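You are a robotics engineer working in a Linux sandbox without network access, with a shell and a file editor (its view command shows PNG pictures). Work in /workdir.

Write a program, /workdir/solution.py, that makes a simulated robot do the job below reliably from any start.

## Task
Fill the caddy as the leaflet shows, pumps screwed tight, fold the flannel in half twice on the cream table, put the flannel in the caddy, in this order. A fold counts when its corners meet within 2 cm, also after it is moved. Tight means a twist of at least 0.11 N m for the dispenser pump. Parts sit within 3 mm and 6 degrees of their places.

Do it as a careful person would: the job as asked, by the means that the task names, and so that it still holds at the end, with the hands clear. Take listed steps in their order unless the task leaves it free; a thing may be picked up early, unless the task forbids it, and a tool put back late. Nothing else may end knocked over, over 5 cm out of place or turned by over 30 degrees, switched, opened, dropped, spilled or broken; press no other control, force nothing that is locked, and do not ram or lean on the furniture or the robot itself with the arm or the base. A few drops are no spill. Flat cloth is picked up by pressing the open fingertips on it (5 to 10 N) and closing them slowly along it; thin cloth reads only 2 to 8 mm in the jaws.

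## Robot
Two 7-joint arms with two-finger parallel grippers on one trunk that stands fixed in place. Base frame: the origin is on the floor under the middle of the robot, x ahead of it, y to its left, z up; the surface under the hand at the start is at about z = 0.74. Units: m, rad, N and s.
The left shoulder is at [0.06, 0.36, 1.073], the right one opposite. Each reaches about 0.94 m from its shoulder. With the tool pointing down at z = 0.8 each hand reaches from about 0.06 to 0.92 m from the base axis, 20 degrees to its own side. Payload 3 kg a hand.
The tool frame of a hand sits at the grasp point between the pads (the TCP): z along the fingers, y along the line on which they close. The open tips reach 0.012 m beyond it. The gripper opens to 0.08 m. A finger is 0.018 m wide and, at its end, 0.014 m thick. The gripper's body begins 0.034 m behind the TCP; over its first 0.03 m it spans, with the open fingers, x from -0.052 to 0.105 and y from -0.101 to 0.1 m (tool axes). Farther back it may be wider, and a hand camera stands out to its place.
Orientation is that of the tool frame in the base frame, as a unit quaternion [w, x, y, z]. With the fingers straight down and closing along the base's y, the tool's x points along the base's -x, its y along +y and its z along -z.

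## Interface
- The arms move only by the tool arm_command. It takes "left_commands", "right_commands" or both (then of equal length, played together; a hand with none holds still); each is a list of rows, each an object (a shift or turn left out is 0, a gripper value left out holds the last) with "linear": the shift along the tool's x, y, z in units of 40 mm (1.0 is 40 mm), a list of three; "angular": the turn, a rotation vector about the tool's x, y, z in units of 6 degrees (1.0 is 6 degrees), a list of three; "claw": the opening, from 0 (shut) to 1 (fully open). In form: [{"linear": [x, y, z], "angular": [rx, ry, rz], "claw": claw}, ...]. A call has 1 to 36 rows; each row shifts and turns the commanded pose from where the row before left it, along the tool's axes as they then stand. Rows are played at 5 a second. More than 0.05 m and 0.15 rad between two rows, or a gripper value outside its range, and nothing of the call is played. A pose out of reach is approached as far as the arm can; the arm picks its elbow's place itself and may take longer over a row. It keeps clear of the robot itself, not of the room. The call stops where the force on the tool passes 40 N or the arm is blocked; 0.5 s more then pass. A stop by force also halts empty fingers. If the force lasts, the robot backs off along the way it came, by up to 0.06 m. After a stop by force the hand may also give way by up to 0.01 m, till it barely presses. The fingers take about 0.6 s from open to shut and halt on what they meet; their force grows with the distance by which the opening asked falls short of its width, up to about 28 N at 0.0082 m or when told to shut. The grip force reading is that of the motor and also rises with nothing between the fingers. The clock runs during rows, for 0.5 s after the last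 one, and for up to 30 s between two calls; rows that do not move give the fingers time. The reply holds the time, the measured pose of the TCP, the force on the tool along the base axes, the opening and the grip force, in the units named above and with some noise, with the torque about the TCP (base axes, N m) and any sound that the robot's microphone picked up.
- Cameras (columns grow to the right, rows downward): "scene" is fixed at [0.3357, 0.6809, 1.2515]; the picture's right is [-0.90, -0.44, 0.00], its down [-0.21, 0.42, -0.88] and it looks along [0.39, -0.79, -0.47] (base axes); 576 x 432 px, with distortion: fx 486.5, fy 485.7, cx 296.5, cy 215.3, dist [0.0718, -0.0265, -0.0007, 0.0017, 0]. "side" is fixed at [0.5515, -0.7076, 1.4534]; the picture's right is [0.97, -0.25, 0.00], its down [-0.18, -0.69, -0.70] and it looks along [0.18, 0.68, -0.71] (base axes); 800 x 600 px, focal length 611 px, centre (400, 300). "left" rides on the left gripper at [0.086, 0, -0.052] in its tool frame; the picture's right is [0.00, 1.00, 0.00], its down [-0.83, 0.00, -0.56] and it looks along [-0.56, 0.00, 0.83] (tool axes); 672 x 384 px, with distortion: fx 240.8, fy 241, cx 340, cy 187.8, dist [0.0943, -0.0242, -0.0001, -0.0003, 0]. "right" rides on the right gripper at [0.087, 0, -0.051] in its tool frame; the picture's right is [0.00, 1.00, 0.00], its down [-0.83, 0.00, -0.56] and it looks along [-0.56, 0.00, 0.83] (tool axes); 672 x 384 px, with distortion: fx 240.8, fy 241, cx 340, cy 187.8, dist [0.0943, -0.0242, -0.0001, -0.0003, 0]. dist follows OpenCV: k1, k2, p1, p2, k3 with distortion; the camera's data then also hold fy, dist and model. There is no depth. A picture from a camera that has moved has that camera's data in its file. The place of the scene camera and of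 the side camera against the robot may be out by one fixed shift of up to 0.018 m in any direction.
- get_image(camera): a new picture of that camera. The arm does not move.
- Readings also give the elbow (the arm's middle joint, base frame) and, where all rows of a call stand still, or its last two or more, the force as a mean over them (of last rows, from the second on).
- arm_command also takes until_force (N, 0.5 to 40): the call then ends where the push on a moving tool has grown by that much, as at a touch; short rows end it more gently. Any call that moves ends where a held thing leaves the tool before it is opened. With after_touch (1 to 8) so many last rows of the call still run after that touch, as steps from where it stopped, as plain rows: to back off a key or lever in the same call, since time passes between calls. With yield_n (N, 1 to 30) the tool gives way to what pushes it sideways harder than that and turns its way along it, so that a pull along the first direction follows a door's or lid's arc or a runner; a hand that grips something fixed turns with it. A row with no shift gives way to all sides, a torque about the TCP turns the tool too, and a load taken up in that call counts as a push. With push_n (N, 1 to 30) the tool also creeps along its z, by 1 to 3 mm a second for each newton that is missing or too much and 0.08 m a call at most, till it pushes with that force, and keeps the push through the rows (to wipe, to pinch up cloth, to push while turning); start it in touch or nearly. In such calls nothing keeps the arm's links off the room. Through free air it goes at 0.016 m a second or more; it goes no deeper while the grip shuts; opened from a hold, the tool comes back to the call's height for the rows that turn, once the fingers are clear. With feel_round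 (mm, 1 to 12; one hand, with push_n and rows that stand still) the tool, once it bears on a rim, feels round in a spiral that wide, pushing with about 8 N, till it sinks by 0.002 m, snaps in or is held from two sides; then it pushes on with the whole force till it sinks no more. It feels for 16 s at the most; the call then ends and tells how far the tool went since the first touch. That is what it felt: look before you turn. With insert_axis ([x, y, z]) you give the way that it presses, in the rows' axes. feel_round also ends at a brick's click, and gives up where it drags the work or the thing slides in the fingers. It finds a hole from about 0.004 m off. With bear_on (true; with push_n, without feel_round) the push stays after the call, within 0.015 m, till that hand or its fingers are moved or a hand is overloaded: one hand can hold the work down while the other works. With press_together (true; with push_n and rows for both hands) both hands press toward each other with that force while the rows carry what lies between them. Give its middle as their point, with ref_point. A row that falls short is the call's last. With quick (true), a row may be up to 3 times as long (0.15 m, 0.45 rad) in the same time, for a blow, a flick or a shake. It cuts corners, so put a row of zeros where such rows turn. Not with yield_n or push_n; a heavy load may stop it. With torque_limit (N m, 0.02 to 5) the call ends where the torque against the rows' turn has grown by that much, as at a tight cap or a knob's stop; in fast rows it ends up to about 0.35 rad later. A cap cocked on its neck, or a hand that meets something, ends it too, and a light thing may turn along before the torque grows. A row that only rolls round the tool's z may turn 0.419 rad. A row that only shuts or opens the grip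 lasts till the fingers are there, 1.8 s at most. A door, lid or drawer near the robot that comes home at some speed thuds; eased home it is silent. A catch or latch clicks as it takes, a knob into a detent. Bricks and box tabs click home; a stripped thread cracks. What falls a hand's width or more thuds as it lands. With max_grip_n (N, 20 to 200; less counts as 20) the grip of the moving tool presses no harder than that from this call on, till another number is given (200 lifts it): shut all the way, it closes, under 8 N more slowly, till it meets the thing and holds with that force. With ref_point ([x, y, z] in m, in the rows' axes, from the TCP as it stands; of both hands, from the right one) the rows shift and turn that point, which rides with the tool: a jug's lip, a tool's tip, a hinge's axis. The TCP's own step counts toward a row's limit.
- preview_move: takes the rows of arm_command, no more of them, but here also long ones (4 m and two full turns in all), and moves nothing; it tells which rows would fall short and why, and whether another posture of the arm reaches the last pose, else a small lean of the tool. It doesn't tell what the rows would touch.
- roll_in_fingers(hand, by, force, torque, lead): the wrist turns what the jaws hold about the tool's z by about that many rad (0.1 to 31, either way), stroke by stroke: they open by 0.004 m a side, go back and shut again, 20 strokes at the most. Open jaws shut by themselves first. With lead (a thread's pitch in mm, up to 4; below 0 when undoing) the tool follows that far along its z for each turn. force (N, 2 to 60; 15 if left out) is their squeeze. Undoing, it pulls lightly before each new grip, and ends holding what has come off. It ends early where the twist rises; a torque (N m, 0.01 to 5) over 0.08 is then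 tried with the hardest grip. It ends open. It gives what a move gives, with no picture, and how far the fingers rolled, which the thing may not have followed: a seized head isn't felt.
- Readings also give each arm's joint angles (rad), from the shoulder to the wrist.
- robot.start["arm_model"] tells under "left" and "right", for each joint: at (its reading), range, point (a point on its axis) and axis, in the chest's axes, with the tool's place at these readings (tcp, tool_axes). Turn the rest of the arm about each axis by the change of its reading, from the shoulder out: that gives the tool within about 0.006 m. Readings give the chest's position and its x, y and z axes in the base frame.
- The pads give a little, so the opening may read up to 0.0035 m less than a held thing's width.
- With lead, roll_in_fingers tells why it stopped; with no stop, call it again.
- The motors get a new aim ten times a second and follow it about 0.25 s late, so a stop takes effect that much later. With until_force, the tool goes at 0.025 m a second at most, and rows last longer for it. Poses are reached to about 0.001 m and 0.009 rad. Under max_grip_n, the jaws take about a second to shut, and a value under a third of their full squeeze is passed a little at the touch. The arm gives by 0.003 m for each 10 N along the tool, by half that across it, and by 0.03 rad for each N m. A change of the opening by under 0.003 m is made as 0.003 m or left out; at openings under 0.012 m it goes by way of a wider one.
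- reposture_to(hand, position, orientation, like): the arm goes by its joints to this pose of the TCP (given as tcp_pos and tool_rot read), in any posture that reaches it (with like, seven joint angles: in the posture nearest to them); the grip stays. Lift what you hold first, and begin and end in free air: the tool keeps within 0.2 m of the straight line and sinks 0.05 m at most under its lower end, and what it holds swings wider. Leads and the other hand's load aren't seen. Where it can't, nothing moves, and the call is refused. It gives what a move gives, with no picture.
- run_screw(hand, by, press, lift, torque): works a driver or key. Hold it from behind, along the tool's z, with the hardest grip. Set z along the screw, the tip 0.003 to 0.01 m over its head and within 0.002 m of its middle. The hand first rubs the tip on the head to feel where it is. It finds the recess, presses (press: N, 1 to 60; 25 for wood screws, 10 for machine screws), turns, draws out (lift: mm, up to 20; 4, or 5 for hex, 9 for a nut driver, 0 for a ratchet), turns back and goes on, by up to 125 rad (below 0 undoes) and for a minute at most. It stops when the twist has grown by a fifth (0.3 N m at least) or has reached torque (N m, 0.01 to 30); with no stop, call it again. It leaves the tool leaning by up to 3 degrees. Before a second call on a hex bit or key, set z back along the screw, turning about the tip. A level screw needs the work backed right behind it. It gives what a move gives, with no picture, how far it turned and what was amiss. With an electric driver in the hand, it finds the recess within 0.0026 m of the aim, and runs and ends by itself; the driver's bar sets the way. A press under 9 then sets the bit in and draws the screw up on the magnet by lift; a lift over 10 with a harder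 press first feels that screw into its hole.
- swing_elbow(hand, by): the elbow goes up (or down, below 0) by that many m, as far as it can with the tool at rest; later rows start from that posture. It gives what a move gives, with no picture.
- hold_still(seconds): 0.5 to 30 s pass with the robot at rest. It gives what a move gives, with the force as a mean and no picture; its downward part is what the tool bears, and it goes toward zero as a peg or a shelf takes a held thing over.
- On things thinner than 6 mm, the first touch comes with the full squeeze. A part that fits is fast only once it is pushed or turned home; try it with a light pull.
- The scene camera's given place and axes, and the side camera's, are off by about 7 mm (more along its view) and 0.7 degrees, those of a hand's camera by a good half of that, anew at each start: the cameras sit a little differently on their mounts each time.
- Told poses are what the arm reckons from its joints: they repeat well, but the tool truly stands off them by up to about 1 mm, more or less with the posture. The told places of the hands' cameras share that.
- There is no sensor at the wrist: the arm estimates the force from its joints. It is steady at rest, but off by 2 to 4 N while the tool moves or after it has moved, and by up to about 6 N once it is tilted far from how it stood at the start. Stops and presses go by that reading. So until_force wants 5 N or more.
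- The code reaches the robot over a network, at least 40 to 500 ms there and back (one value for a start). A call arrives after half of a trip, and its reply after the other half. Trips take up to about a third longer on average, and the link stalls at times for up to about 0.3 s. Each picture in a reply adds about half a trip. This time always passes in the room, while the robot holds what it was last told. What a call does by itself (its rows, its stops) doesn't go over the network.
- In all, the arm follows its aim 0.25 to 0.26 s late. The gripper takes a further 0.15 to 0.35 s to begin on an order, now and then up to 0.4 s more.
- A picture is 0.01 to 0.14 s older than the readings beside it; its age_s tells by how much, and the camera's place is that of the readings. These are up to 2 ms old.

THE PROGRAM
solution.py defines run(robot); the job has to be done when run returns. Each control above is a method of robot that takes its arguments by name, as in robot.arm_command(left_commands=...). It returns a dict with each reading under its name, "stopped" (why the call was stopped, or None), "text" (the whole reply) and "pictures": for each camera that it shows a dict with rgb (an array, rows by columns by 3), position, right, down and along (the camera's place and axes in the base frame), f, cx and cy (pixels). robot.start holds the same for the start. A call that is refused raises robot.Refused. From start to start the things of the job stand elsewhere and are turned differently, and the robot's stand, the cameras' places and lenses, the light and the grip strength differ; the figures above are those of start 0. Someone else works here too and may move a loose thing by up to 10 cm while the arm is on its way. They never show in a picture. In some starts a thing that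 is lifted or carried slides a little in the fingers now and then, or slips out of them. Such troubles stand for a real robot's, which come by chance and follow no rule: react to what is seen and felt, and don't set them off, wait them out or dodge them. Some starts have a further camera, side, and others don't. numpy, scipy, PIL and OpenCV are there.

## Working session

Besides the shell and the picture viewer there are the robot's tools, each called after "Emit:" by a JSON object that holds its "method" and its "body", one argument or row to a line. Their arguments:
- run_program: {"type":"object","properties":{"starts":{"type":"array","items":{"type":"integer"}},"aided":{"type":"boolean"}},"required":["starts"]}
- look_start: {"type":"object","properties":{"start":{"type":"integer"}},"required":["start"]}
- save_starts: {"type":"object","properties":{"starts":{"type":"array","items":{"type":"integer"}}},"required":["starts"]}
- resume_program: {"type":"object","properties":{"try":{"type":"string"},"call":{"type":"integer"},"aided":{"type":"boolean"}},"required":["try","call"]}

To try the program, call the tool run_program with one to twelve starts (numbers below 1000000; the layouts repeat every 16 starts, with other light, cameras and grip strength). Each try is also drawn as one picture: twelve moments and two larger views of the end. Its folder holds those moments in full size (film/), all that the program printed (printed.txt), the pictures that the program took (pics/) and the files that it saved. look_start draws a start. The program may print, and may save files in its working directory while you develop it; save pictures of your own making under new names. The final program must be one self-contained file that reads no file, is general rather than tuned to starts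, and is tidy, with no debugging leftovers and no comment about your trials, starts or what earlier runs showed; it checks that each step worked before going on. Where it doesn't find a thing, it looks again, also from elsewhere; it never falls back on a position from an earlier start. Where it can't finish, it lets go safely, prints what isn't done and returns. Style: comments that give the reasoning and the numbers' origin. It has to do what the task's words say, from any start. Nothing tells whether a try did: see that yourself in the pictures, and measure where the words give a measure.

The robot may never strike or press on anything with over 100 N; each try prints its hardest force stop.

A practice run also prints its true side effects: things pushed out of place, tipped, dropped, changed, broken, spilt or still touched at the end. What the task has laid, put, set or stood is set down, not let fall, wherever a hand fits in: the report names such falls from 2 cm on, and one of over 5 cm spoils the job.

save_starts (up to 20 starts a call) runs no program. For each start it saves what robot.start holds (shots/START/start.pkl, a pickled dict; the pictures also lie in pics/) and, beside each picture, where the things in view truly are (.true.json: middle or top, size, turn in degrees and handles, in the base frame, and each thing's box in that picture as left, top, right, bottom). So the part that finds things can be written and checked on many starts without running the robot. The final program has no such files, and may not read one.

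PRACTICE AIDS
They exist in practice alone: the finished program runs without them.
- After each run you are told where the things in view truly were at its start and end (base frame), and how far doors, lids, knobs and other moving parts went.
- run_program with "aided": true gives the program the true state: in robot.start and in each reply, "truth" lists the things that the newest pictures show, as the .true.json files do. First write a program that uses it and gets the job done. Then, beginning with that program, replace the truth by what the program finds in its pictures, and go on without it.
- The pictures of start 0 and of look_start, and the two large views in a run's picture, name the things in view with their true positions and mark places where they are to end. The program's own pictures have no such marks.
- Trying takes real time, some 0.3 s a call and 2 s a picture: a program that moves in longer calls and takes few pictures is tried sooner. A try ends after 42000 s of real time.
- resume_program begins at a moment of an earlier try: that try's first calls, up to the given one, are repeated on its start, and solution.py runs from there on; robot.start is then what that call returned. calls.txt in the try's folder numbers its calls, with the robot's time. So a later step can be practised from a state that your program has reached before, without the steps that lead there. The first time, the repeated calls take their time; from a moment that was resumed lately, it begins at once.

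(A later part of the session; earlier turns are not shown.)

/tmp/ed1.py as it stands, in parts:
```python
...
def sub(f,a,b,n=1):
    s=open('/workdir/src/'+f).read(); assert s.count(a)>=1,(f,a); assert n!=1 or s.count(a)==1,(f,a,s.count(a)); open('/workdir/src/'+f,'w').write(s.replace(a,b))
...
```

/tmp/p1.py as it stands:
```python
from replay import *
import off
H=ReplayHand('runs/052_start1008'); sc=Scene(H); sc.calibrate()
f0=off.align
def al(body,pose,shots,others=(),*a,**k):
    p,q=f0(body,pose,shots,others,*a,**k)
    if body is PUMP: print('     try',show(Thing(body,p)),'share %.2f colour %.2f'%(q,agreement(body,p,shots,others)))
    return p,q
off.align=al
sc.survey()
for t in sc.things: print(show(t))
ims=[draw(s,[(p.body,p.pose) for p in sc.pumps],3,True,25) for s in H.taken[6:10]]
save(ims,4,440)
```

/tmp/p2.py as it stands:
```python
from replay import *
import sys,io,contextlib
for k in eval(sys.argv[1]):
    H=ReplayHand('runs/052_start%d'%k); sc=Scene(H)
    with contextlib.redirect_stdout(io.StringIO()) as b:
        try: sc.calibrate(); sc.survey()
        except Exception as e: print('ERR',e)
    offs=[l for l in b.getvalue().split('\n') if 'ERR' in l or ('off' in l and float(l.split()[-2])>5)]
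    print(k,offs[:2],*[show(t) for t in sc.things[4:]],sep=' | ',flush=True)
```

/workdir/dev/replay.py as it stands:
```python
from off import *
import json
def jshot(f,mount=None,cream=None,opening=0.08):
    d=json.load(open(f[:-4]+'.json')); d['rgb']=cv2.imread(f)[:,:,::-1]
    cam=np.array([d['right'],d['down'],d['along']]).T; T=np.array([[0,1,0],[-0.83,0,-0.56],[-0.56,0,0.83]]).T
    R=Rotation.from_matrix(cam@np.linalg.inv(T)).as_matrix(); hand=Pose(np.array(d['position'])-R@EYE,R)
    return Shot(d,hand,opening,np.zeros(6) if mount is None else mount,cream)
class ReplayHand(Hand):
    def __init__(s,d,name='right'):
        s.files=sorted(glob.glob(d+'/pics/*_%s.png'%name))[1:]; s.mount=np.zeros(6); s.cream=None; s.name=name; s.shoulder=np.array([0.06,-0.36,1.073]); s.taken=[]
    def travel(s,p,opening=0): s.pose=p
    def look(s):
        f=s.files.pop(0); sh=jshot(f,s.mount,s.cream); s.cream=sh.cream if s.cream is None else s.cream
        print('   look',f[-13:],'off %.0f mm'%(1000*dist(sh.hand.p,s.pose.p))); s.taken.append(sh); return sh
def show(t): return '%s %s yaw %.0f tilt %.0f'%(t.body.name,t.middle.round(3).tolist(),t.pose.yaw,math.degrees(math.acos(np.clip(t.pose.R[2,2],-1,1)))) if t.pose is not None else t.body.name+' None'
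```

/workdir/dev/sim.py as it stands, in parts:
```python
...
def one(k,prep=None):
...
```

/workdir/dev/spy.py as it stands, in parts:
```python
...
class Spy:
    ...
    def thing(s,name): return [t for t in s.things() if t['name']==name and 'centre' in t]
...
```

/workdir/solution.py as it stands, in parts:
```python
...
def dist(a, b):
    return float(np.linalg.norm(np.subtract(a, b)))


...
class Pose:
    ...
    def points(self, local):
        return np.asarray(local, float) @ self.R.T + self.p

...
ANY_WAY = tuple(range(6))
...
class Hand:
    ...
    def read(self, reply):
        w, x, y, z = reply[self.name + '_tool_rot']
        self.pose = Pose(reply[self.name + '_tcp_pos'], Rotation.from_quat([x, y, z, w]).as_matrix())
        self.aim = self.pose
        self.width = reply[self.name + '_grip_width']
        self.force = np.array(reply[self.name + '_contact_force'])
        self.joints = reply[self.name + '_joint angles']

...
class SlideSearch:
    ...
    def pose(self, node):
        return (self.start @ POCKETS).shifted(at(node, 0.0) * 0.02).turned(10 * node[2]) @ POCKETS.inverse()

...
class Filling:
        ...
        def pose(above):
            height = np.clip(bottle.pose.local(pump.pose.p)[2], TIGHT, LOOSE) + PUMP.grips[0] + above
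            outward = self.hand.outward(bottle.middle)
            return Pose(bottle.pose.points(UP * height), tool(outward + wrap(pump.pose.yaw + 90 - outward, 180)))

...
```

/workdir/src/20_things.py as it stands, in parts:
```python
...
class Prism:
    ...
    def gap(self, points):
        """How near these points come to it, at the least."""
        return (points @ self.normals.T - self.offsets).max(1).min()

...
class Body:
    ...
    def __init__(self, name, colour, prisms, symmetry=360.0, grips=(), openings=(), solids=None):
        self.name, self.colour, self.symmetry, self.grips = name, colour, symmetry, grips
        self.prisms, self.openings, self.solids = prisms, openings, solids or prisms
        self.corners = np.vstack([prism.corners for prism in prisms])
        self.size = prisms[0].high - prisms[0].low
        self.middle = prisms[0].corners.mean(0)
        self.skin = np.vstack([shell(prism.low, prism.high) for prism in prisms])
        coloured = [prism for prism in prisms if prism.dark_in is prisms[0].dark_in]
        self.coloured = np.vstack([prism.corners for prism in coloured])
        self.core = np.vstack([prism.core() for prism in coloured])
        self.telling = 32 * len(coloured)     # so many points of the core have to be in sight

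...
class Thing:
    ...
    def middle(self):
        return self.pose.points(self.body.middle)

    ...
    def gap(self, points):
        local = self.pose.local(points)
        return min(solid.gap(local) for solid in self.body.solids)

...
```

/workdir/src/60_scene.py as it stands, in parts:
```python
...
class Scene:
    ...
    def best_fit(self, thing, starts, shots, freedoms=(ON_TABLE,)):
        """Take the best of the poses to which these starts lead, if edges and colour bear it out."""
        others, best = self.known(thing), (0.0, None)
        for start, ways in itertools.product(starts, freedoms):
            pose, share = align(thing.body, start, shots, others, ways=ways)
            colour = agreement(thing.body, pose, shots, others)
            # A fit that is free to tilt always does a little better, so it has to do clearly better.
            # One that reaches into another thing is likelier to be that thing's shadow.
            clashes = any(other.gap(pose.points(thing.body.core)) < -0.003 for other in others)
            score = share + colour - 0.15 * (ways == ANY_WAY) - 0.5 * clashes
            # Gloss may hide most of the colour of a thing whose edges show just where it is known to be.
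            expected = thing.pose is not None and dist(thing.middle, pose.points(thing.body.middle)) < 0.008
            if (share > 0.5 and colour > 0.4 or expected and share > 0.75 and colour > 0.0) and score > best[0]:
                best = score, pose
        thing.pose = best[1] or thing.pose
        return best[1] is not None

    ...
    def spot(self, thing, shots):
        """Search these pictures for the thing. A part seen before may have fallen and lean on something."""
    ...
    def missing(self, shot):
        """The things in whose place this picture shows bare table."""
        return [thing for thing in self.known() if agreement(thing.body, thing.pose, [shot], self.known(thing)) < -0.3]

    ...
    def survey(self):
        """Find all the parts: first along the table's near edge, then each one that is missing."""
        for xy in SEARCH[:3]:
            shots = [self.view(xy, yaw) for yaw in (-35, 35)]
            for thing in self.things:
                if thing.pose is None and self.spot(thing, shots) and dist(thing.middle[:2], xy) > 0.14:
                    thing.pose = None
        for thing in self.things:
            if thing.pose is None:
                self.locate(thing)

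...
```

View /workdir/runs/052_start1001/film.png

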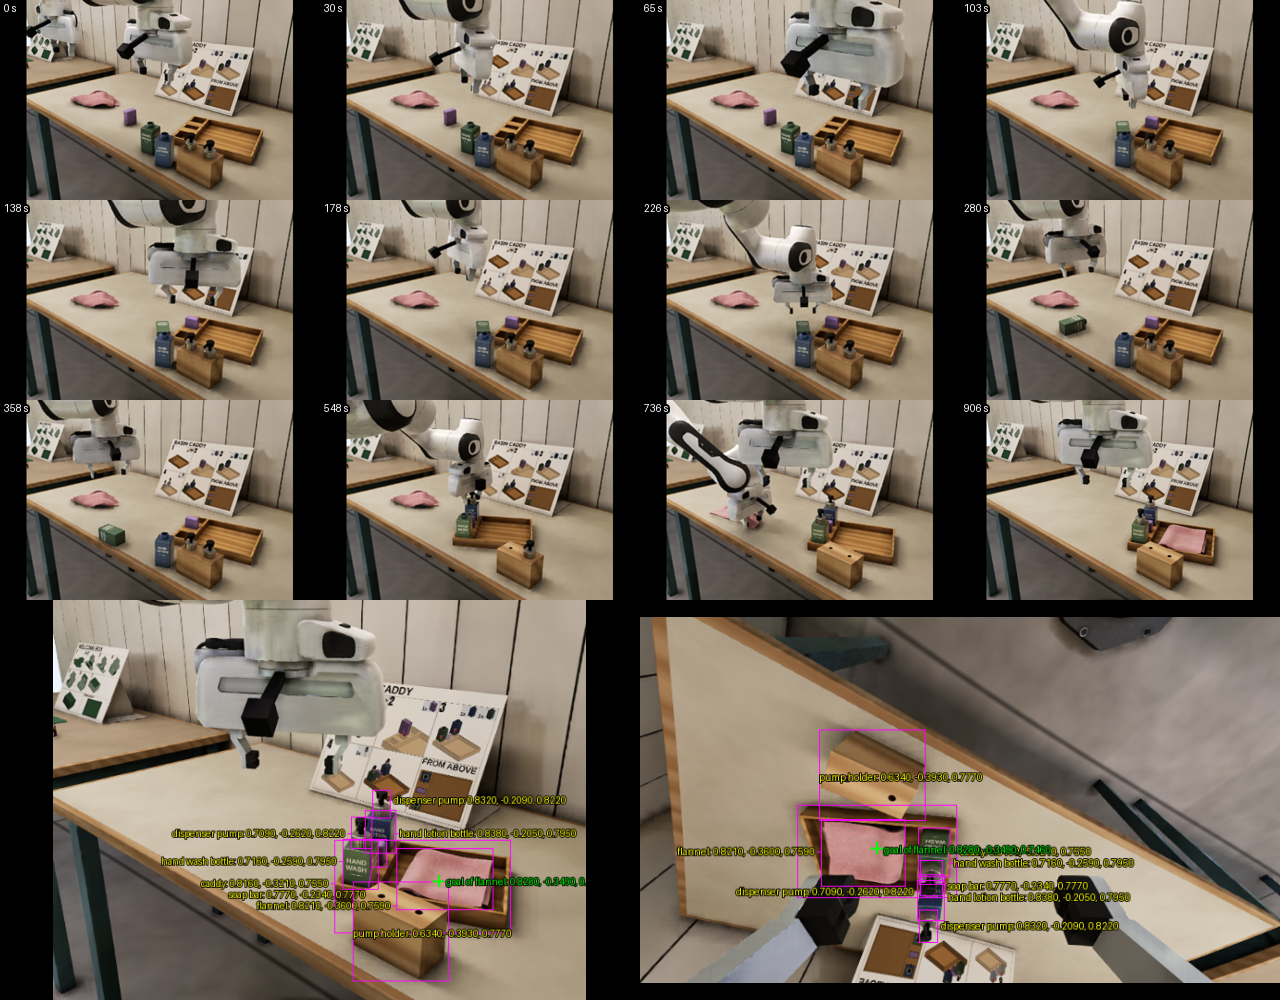

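```bash
cd /workdir; ls runs/052_start1001; sed -n 30,150p runs/052_start1001/calls.txt | cut -c1-170
```

```text
calls.txt
film
film.png
pics
printed.txt
solution.py
30 61.0 s get_image
31 65.0 s arm_command
32 69.8 s arm_command
33 70.0 s get_image
34 73.0 s arm_command
35 75.0 s arm_command
36 76.2 s arm_command
37 79.7 s arm_command
38 79.8 s get_image
39 81.1 s arm_command
40 83.6 s arm_command
41 84.8 s arm_command
42 86.1 s arm_command
43 87.3 s arm_command
44 87.5 s get_image
45 92.3 s arm_command
46 92.4 s get_image
47 95.6 s arm_command
48 97.4 s arm_command
49 98.7 s arm_command
50 101.0 s arm_command
51 102.5 s arm_command
52 103.5 s arm_command
53 105.1 s arm_command
54 105.3 s get_image
55 108.2 s arm_command
56 108.3 s get_image
57 111.8 s arm_command
58 112.1 s get_image
59 115.1 s arm_command
60 115.2 s get_image
61 119.6 s arm_command
62 119.7 s get_image
63 121.6 s arm_command
64 121.8 s get_image
65 124.7 s arm_command
66 124.9 s get_image
67 128.9 s arm_command
68 129.0 s get_image
69 132.0 s arm_command
70 132.1 s get_image
71 135.2 s arm_command
72 135.3 s get_image
73 138.3 s arm_command
74 138.4 s get_image
75 146.6 s arm_command
76 146.7 s get_image
77 149.7 s arm_command
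78 149.8 s get_image
79 159.4 s arm_command
80 159.5 s get_image
81 162.7 s arm_command
82 164.7 s arm_command
83 166.0 s arm_command
84 167.4 s arm_command
85 168.5 s arm_command
86 171.5 s arm_command
87 171.6 s get_image
88 174.6 s arm_command
89 174.7 s get_image
90 178.1 s arm_command
91 178.3 s get_image
92 181.2 s arm_command
93 181.3 s get_image
94 185.6 s arm_command
95 185.9 s get_image
96 187.9 s arm_command
97 188.0 s get_image
98 190.9 s arm_command
99 191.1 s get_image
100 195.2 s arm_command
101 195.3 s get_image
102 198.2 s arm_command
103 198.4 s get_image
104 201.4 s arm_command
105 201.6 s get_image
106 204.6 s arm_command
107 204.7 s get_image
108 213.1 s arm_command
109 213.2 s get_image
110 216.1 s arm_command
111 216.3 s get_image
112 226.2 s arm_command
113 226.4 s get_image
114 229.6 s arm_command
115 231.5 s arm_command
116 232.8 s arm_command
117 236.8 s arm_command
118 237.0 s get_image
119 238.2 s arm_command
120 239.5 s arm_command
121 240.9 s arm_command
122 242.1 s arm_command
123 243.3 s arm_command
124 245.2 s arm_command
125 245.3 s get_image
126 248.3 s arm_command
127 248.4 s get_image
128 250.6 s arm_command
129 250.8 s get_image
130 255.8 s arm_command
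131 255.9 s get_image
132 259.0 s arm_command
133 260.8 s arm_command
134 262.3 s arm_command
135 263.6 s arm_command
136 264.6 s arm_command
137 267.1 s arm_command
138 267.3 s get_image
139 270.2 s arm_command
140 270.4 s get_image
141 274.2 s arm_command
142 274.3 s get_image
143 277.2 s arm_command
144 277.4 s get_image
145 279.7 s arm_command
146 279.9 s get_image
147 283.8 s arm_command
148 284.0 s get_image
149 286.9 s arm_command
150 287.0 s get_image
```

```bash
cd /workdir; sed -i 's/052_start1008/052_start1000/' /tmp/p1.py; sed -i "s/print('     try'.*/print('     try',show(Thing(body,p)),'share %.2f colour %.2f'%(q,agreement(body,p,shots,others))) if q>0.45 else None/" /tmp/p1.py; sed -i 's/H.taken\[6:10\]/H.taken[4:10]/; s/save(ims,4,440)/save(ims,3,520)/' /tmp/p1.py; ./py /tmp/p1.py; cat runs/052_start1000/printed.txt; grep -n "def draw" -A22 dev/*.py | head -40
```

```text
   look 006_right.png off 1 mm
   look 008_right.png off 1 mm
   look 011_right.png off 1 mm
   look 013_right.png off 1 mm
   look 017_right.png off 0 mm
   look 019_right.png off 1 mm
     try pump [0.733, 0.199, 0.755] yaw 28 tilt 90 share 0.50 colour 0.88
     try pump [0.733, 0.199, 0.755] yaw 28 tilt 90 share 0.50 colour 0.88
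   look 022_right.png off 1 mm
   look 024_right.png off 1 mm
     try pump [0.652, -0.276, 0.755] yaw -82 tilt 90 share 0.49 colour 0.25
     try pump [0.662, -0.451, 0.852] yaw -90 tilt 0 share 0.48 colour 0.90
     try pump [0.678, -0.303, 0.755] yaw -8 tilt 90 share 0.55 colour 0.88
     try pump [0.651, -0.267, 0.755] yaw -96 tilt 90 share 0.71 colour 0.10
     try pump [0.662, -0.451, 0.852] yaw -90 tilt 0 share 0.48 colour 0.90
     try pump [0.628, -0.249, 0.852] yaw -72 tilt 0 share 0.45 colour 0.14
   look 027_right.png off 0 mm
   look 029_right.png off 1 mm
     try pump [0.662, -0.511, 0.852] yaw 94 tilt 0 share 0.70 colour 0.24
     try pump [0.662, -0.511, 0.852] yaw -90 tilt 0 share 0.83 colour 0.95
     try pump [0.662, -0.45, 0.852] yaw 78 tilt 0 share 0.80 colour 0.44
     try pump [0.662, -0.45, 0.852] yaw -89 tilt 0 share 0.94 colour 0.97
     try pump [0.724, -0.5, 0.755] yaw 103 tilt 90 share 0.93 colour 0.01
     try pump [0.662, -0.45, 0.852] yaw -89 tilt 0 share 0.94 colour 0.97
     try pump [0.662, -0.511, 0.852] yaw -90 tilt 0 share 0.83 colour 0.95
     try pump [0.662, -0.511, 0.852] yaw -90 tilt 0 share 0.83 colour 0.95
     try pump [0.739, -0.416, 0.755] yaw 120 tilt 90 share 0.53 colour 0.16
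     try pump [0.662, -0.45, 0.852] yaw -89 tilt 0 share 0.94 colour 0.97
     try pump [0.721, 0.213, 0.755] yaw -139 tilt 90 share 0.52 colour 0.86
     try pump [0.743, 0.191, 0.755] yaw 47 tilt 90 share 0.45 colour 0.75
caddy [0.852, -0.306, 0.755] yaw -106 tilt 0
soap [0.722, -0.101, 0.771] yaw -1 tilt 0
hand wash [0.65, -0.189, 0.782] yaw 73 tilt 0
hand lotion [0.674, -0.277, 0.782] yaw 76 tilt 0
pump holder [0.662, -0.48, 0.777] yaw 90 tilt 0
pump [0.678, -0.303, 0.755] yaw -8 tilt 90
pump [0.662, -0.45, 0.852] yaw -89 tilt 0
Trying again: the pump is not where it was
dev/off.py:21:def draw(s,fits,scale=3,crop=None,pad=25,others=()):
dev/off.py-22-    im=cv2.resize(bgr(s),None,fx=scale,fy=scale,interpolation=cv2.INTER_CUBIC); U=[]
dev/off.py-23-    for body,pose in fits:
dev/off.py-24-        loc,n,ch=edge_points(s,body,pose,others); uv=s.project(pose.points(loc)); U.append(s.project(pose.points(body.corners)))
dev/off.py-25-        for u in uv: cv2.circle(im,tuple(np.round(((u+0.5)*scale-0.5)*4).astype(int)),4,(0,0,255),-1,cv2.LINE_AA,2)
dev/off.py-26-    if crop:
dev/off.py-27-        U=np.vstack(U); c=(U.min(0)+U.max(0))/2; r=np.ptp(U,axis=0).max()/2+pad; r=min(r,190); c=np.clip(c,r,np.array(s.size[::-1])-r)
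dev/off.py-28-        im=im[int((c[1]-r)*scale):int((c[1]+r)*scale),int((c[0]-r)*scale):int((c[0]+r)*scale)]
dev/off.py-29-    return im
```

View /workdir/v/a.png

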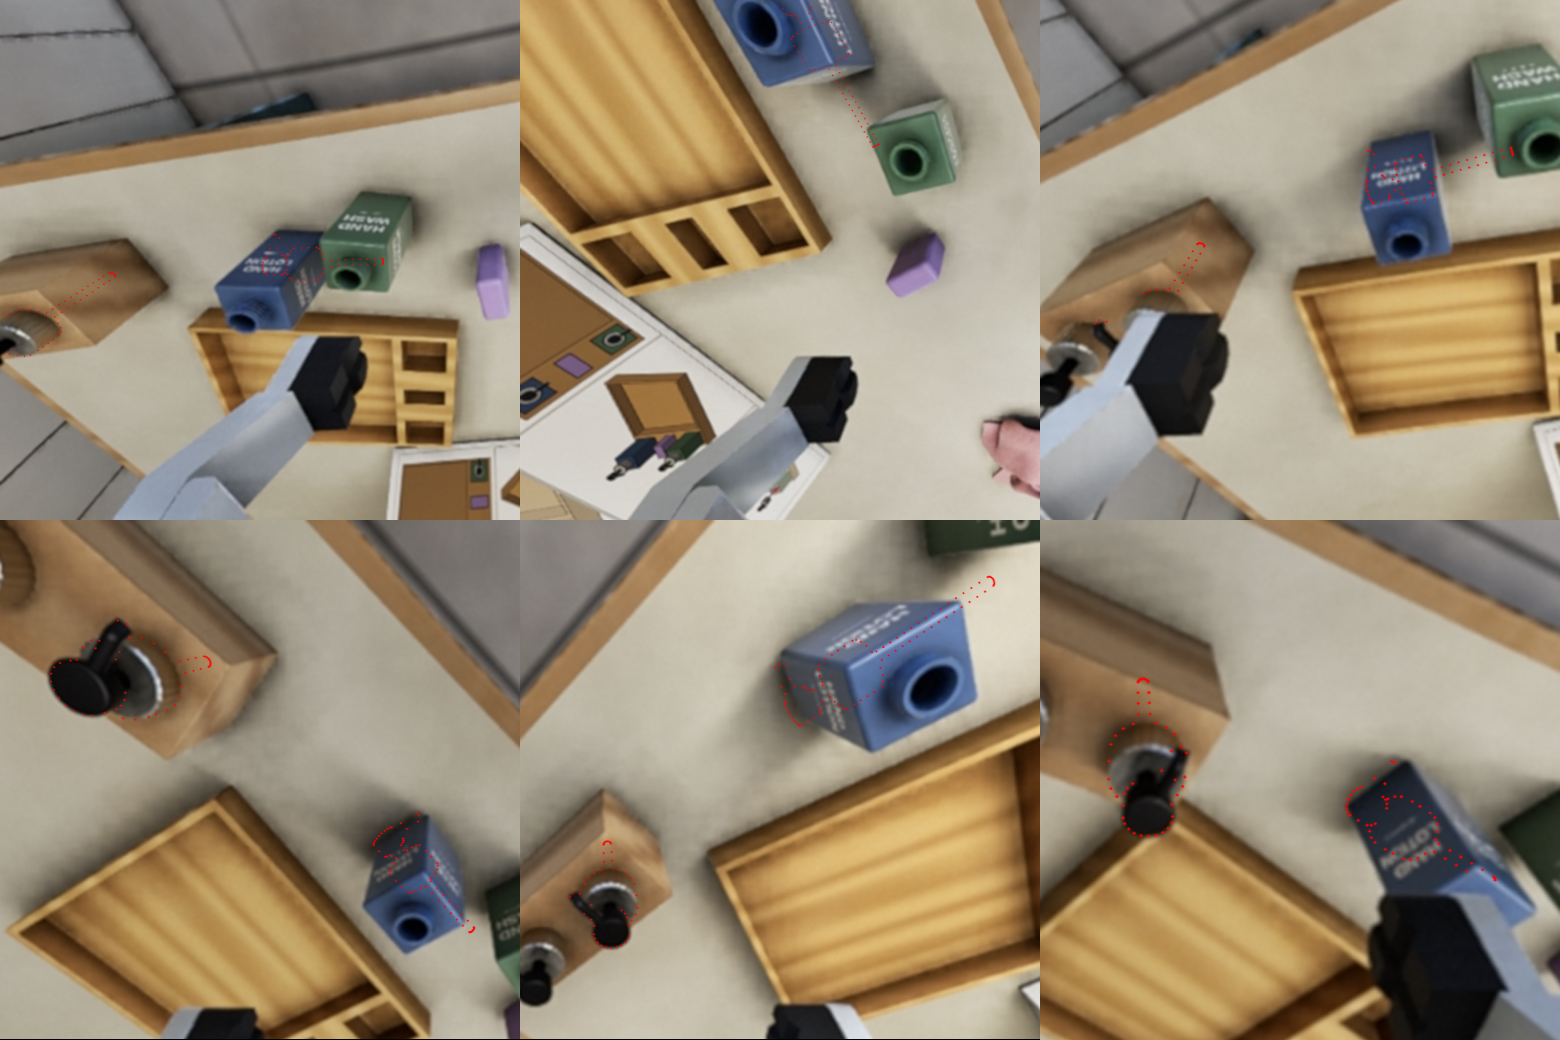

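```bash
cd /workdir; python3 - <<'E'
exec(open('/tmp/ed1.py').read())
sub('60_scene.py',"""            # A fit that is free to tilt always does a little better, so it has to do clearly better.
            # One that reaches into another thing is likelier to be that thing's shadow.
            clashes = any(other.gap(pose.points(thing.body.core)) < -0.003 for other in others)
            score = share + colour - 0.15 * (ways == ANY_WAY) - 0.5 * clashes
""","""            # A fit that reaches deep into another thing is likely to be its shadow or its dark side.
            share -= 0.25 * any(other.gap(pose.points(thing.body.bulk)) < -0.008 for other in others + self.heaps)
            # One that is free to tilt always does a little better, so it has to do clearly better.
            score = share + colour - 0.15 * (ways == ANY_WAY)
""")
sub('20_things.py',"""        coloured = [prism for prism in prisms if""","""        self.bulk = self.skin[self.skin[:, 2] > 0.005]     # without a pump's tube, which goes into things
        coloured = [prism for prism in prisms if""")
sub('60_scene.py',"""        \"\"\"Find all the parts: first along the table's near edge, then each one that is missing.\"\"\"""","""        \"\"\"Find all the parts: first those that stand along the table's near edge, then each missing one.\"\"\"""")
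sub('60_scene.py',"""                if thing.pose is None and self.spot(thing, shots) and dist(thing.middle[:2], xy) > 0.14:
                    thing.pose = None
""","""                if thing.pose is None and self.spot(thing, shots):
                    thing.pose = thing.pose if thing.upright and dist(thing.middle[:2], xy) < 0.14 else None
""")
E
cat src/[0-9]*.py > solution.py; grep -n "heaps" src/*.py; grep -n "def keep_clear" -A14 src/80_flannel.py; /tmp/both.sh 1000 1012 /tmp/p2.py
```

```text
src/60_scene.py:27:        self.heaps = []         # the flannel, as something to keep clear of
src/60_scene.py:47:        return min([points[:, 2].min() - TABLE] + [thing.gap(points) for thing in self.known(*but) + self.heaps
src/60_scene.py:66:            share -= 0.25 * any(other.gap(pose.points(thing.body.bulk)) < -0.008 for other in others + self.heaps)
src/65_planning.py:94:        others, R = self.scene.known(thing) + self.scene.heaps, thing.pose.R
src/80_flannel.py:98:        self.scene.heaps = [Thing(Body('flannel', 'pink', [Prism(polygon, 0.0, 0.04)]), Pose.standing(0, 0, 0))]
95:    def keep_clear(self, outline):
96-        """Note where the flannel lies, so that the caddy isn't slid into it, and take the left hand away."""
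97-        polygon = cv2.boxPoints(cv2.minAreaRect(outline.points.astype(np.float32))).astype(float)
98-        self.scene.heaps = [Thing(Body('flannel', 'pink', [Prism(polygon, 0.0, 0.04)]), Pose.standing(0, 0, 0))]
99-        self.left.travel(REST['left'])
100-
101-    def carry(self, stages, layers=1, **options):
102-        """Move the hands that hold the flannel from stage to stage; they must still hold it then."""
103-        arrived = self.arms.move({hand: [stage[hand] for stage in stages] for hand in stages[0]}, **options)
104-        if any(hand.width < HELD * layers for hand in stages[0]):
105-            raise Trouble('the flannel is not between the fingers')
106-        self.arms.insist(arrived or not self.arms.stopped)
107-
108-    def pinch(self, spots, layers):
109-        """Take the flannel by its edge. spots: {hand: (point on the edge, heading inward, side)}.
1000 | [] | pump holder [0.662, -0.48, 0.777] yaw 90 tilt 0 | pump [0.662, -0.45, 0.852] yaw -89 tilt 0 | pump [0.662, -0.511, 0.852] yaw -90 tilt 0
1001 | [] | pump holder [0.634, -0.393, 0.777] yaw 90 tilt 0 | pump [0.636, -0.363, 0.852] yaw -89 tilt 0 | pump [0.636, -0.423, 0.852] yaw -89 tilt 0
1002 | [] | pump holder [0.624, -0.435, 0.778] yaw 77 tilt 0 | pump [0.631, -0.407, 0.852] yaw -103 tilt 0 | pump [0.618, -0.464, 0.852] yaw -103 tilt 0
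1003 | [] | pump holder [0.655, -0.468, 0.778] yaw 89 tilt 0 | pump [0.655, -0.498, 0.852] yaw -89 tilt 0 | pump [0.655, -0.438, 0.852] yaw -90 tilt 0
1004 | [] | pump holder [0.708, -0.495, 0.777] yaw 115 tilt 0 | pump [0.721, -0.523, 0.852] yaw -56 tilt 0 | pump [0.696, -0.468, 0.852] yaw -61 tilt 0
1005 | [] | pump holder [0.651, -0.422, 0.778] yaw 108 tilt 0 | pump [0.661, -0.45, 0.852] yaw -69 tilt 0 | pump [0.642, -0.392, 0.852] yaw -71 tilt 0
1006 | [] | pump holder [0.608, -0.413, 0.778] yaw 87 tilt 0 | pump [0.606, -0.441, 0.852] yaw -92 tilt 0 | pump [0.61, -0.382, 0.852] yaw -94 tilt 0
1007 | [] | pump holder [0.661, -0.411, 0.778] yaw 107 tilt 0 | pump [0.67, -0.439, 0.852] yaw -71 tilt 0 | pump [0.653, -0.381, 0.852] yaw -73 tilt 0
1008 | [] | pump holder [0.648, -0.418, 0.778] yaw 90 tilt 0 | pump [0.648, -0.446, 0.852] yaw -90 tilt 0 | pump [0.648, -0.386, 0.852] yaw -93 tilt 0
1009 | [] | pump holder [0.63, -0.433, 0.778] yaw 79 tilt 0 | pump [0.638, -0.404, 0.852] yaw -102 tilt 0 | pump [0.625, -0.462, 0.852] yaw -100 tilt 0
1010 | [] | pump holder [0.652, -0.473, 0.778] yaw 69 tilt 0 | pump [0.642, -0.501, 0.852] yaw -112 tilt 0 | pump [0.663, -0.445, 0.852] yaw -114 tilt 0
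1011 | [] | pump holder [0.664, -0.48, 0.778] yaw 58 tilt 0 | pump [0.649, -0.506, 0.852] yaw -122 tilt 0 | pump [0.681, -0.454, 0.852] yaw -126 tilt 0
```

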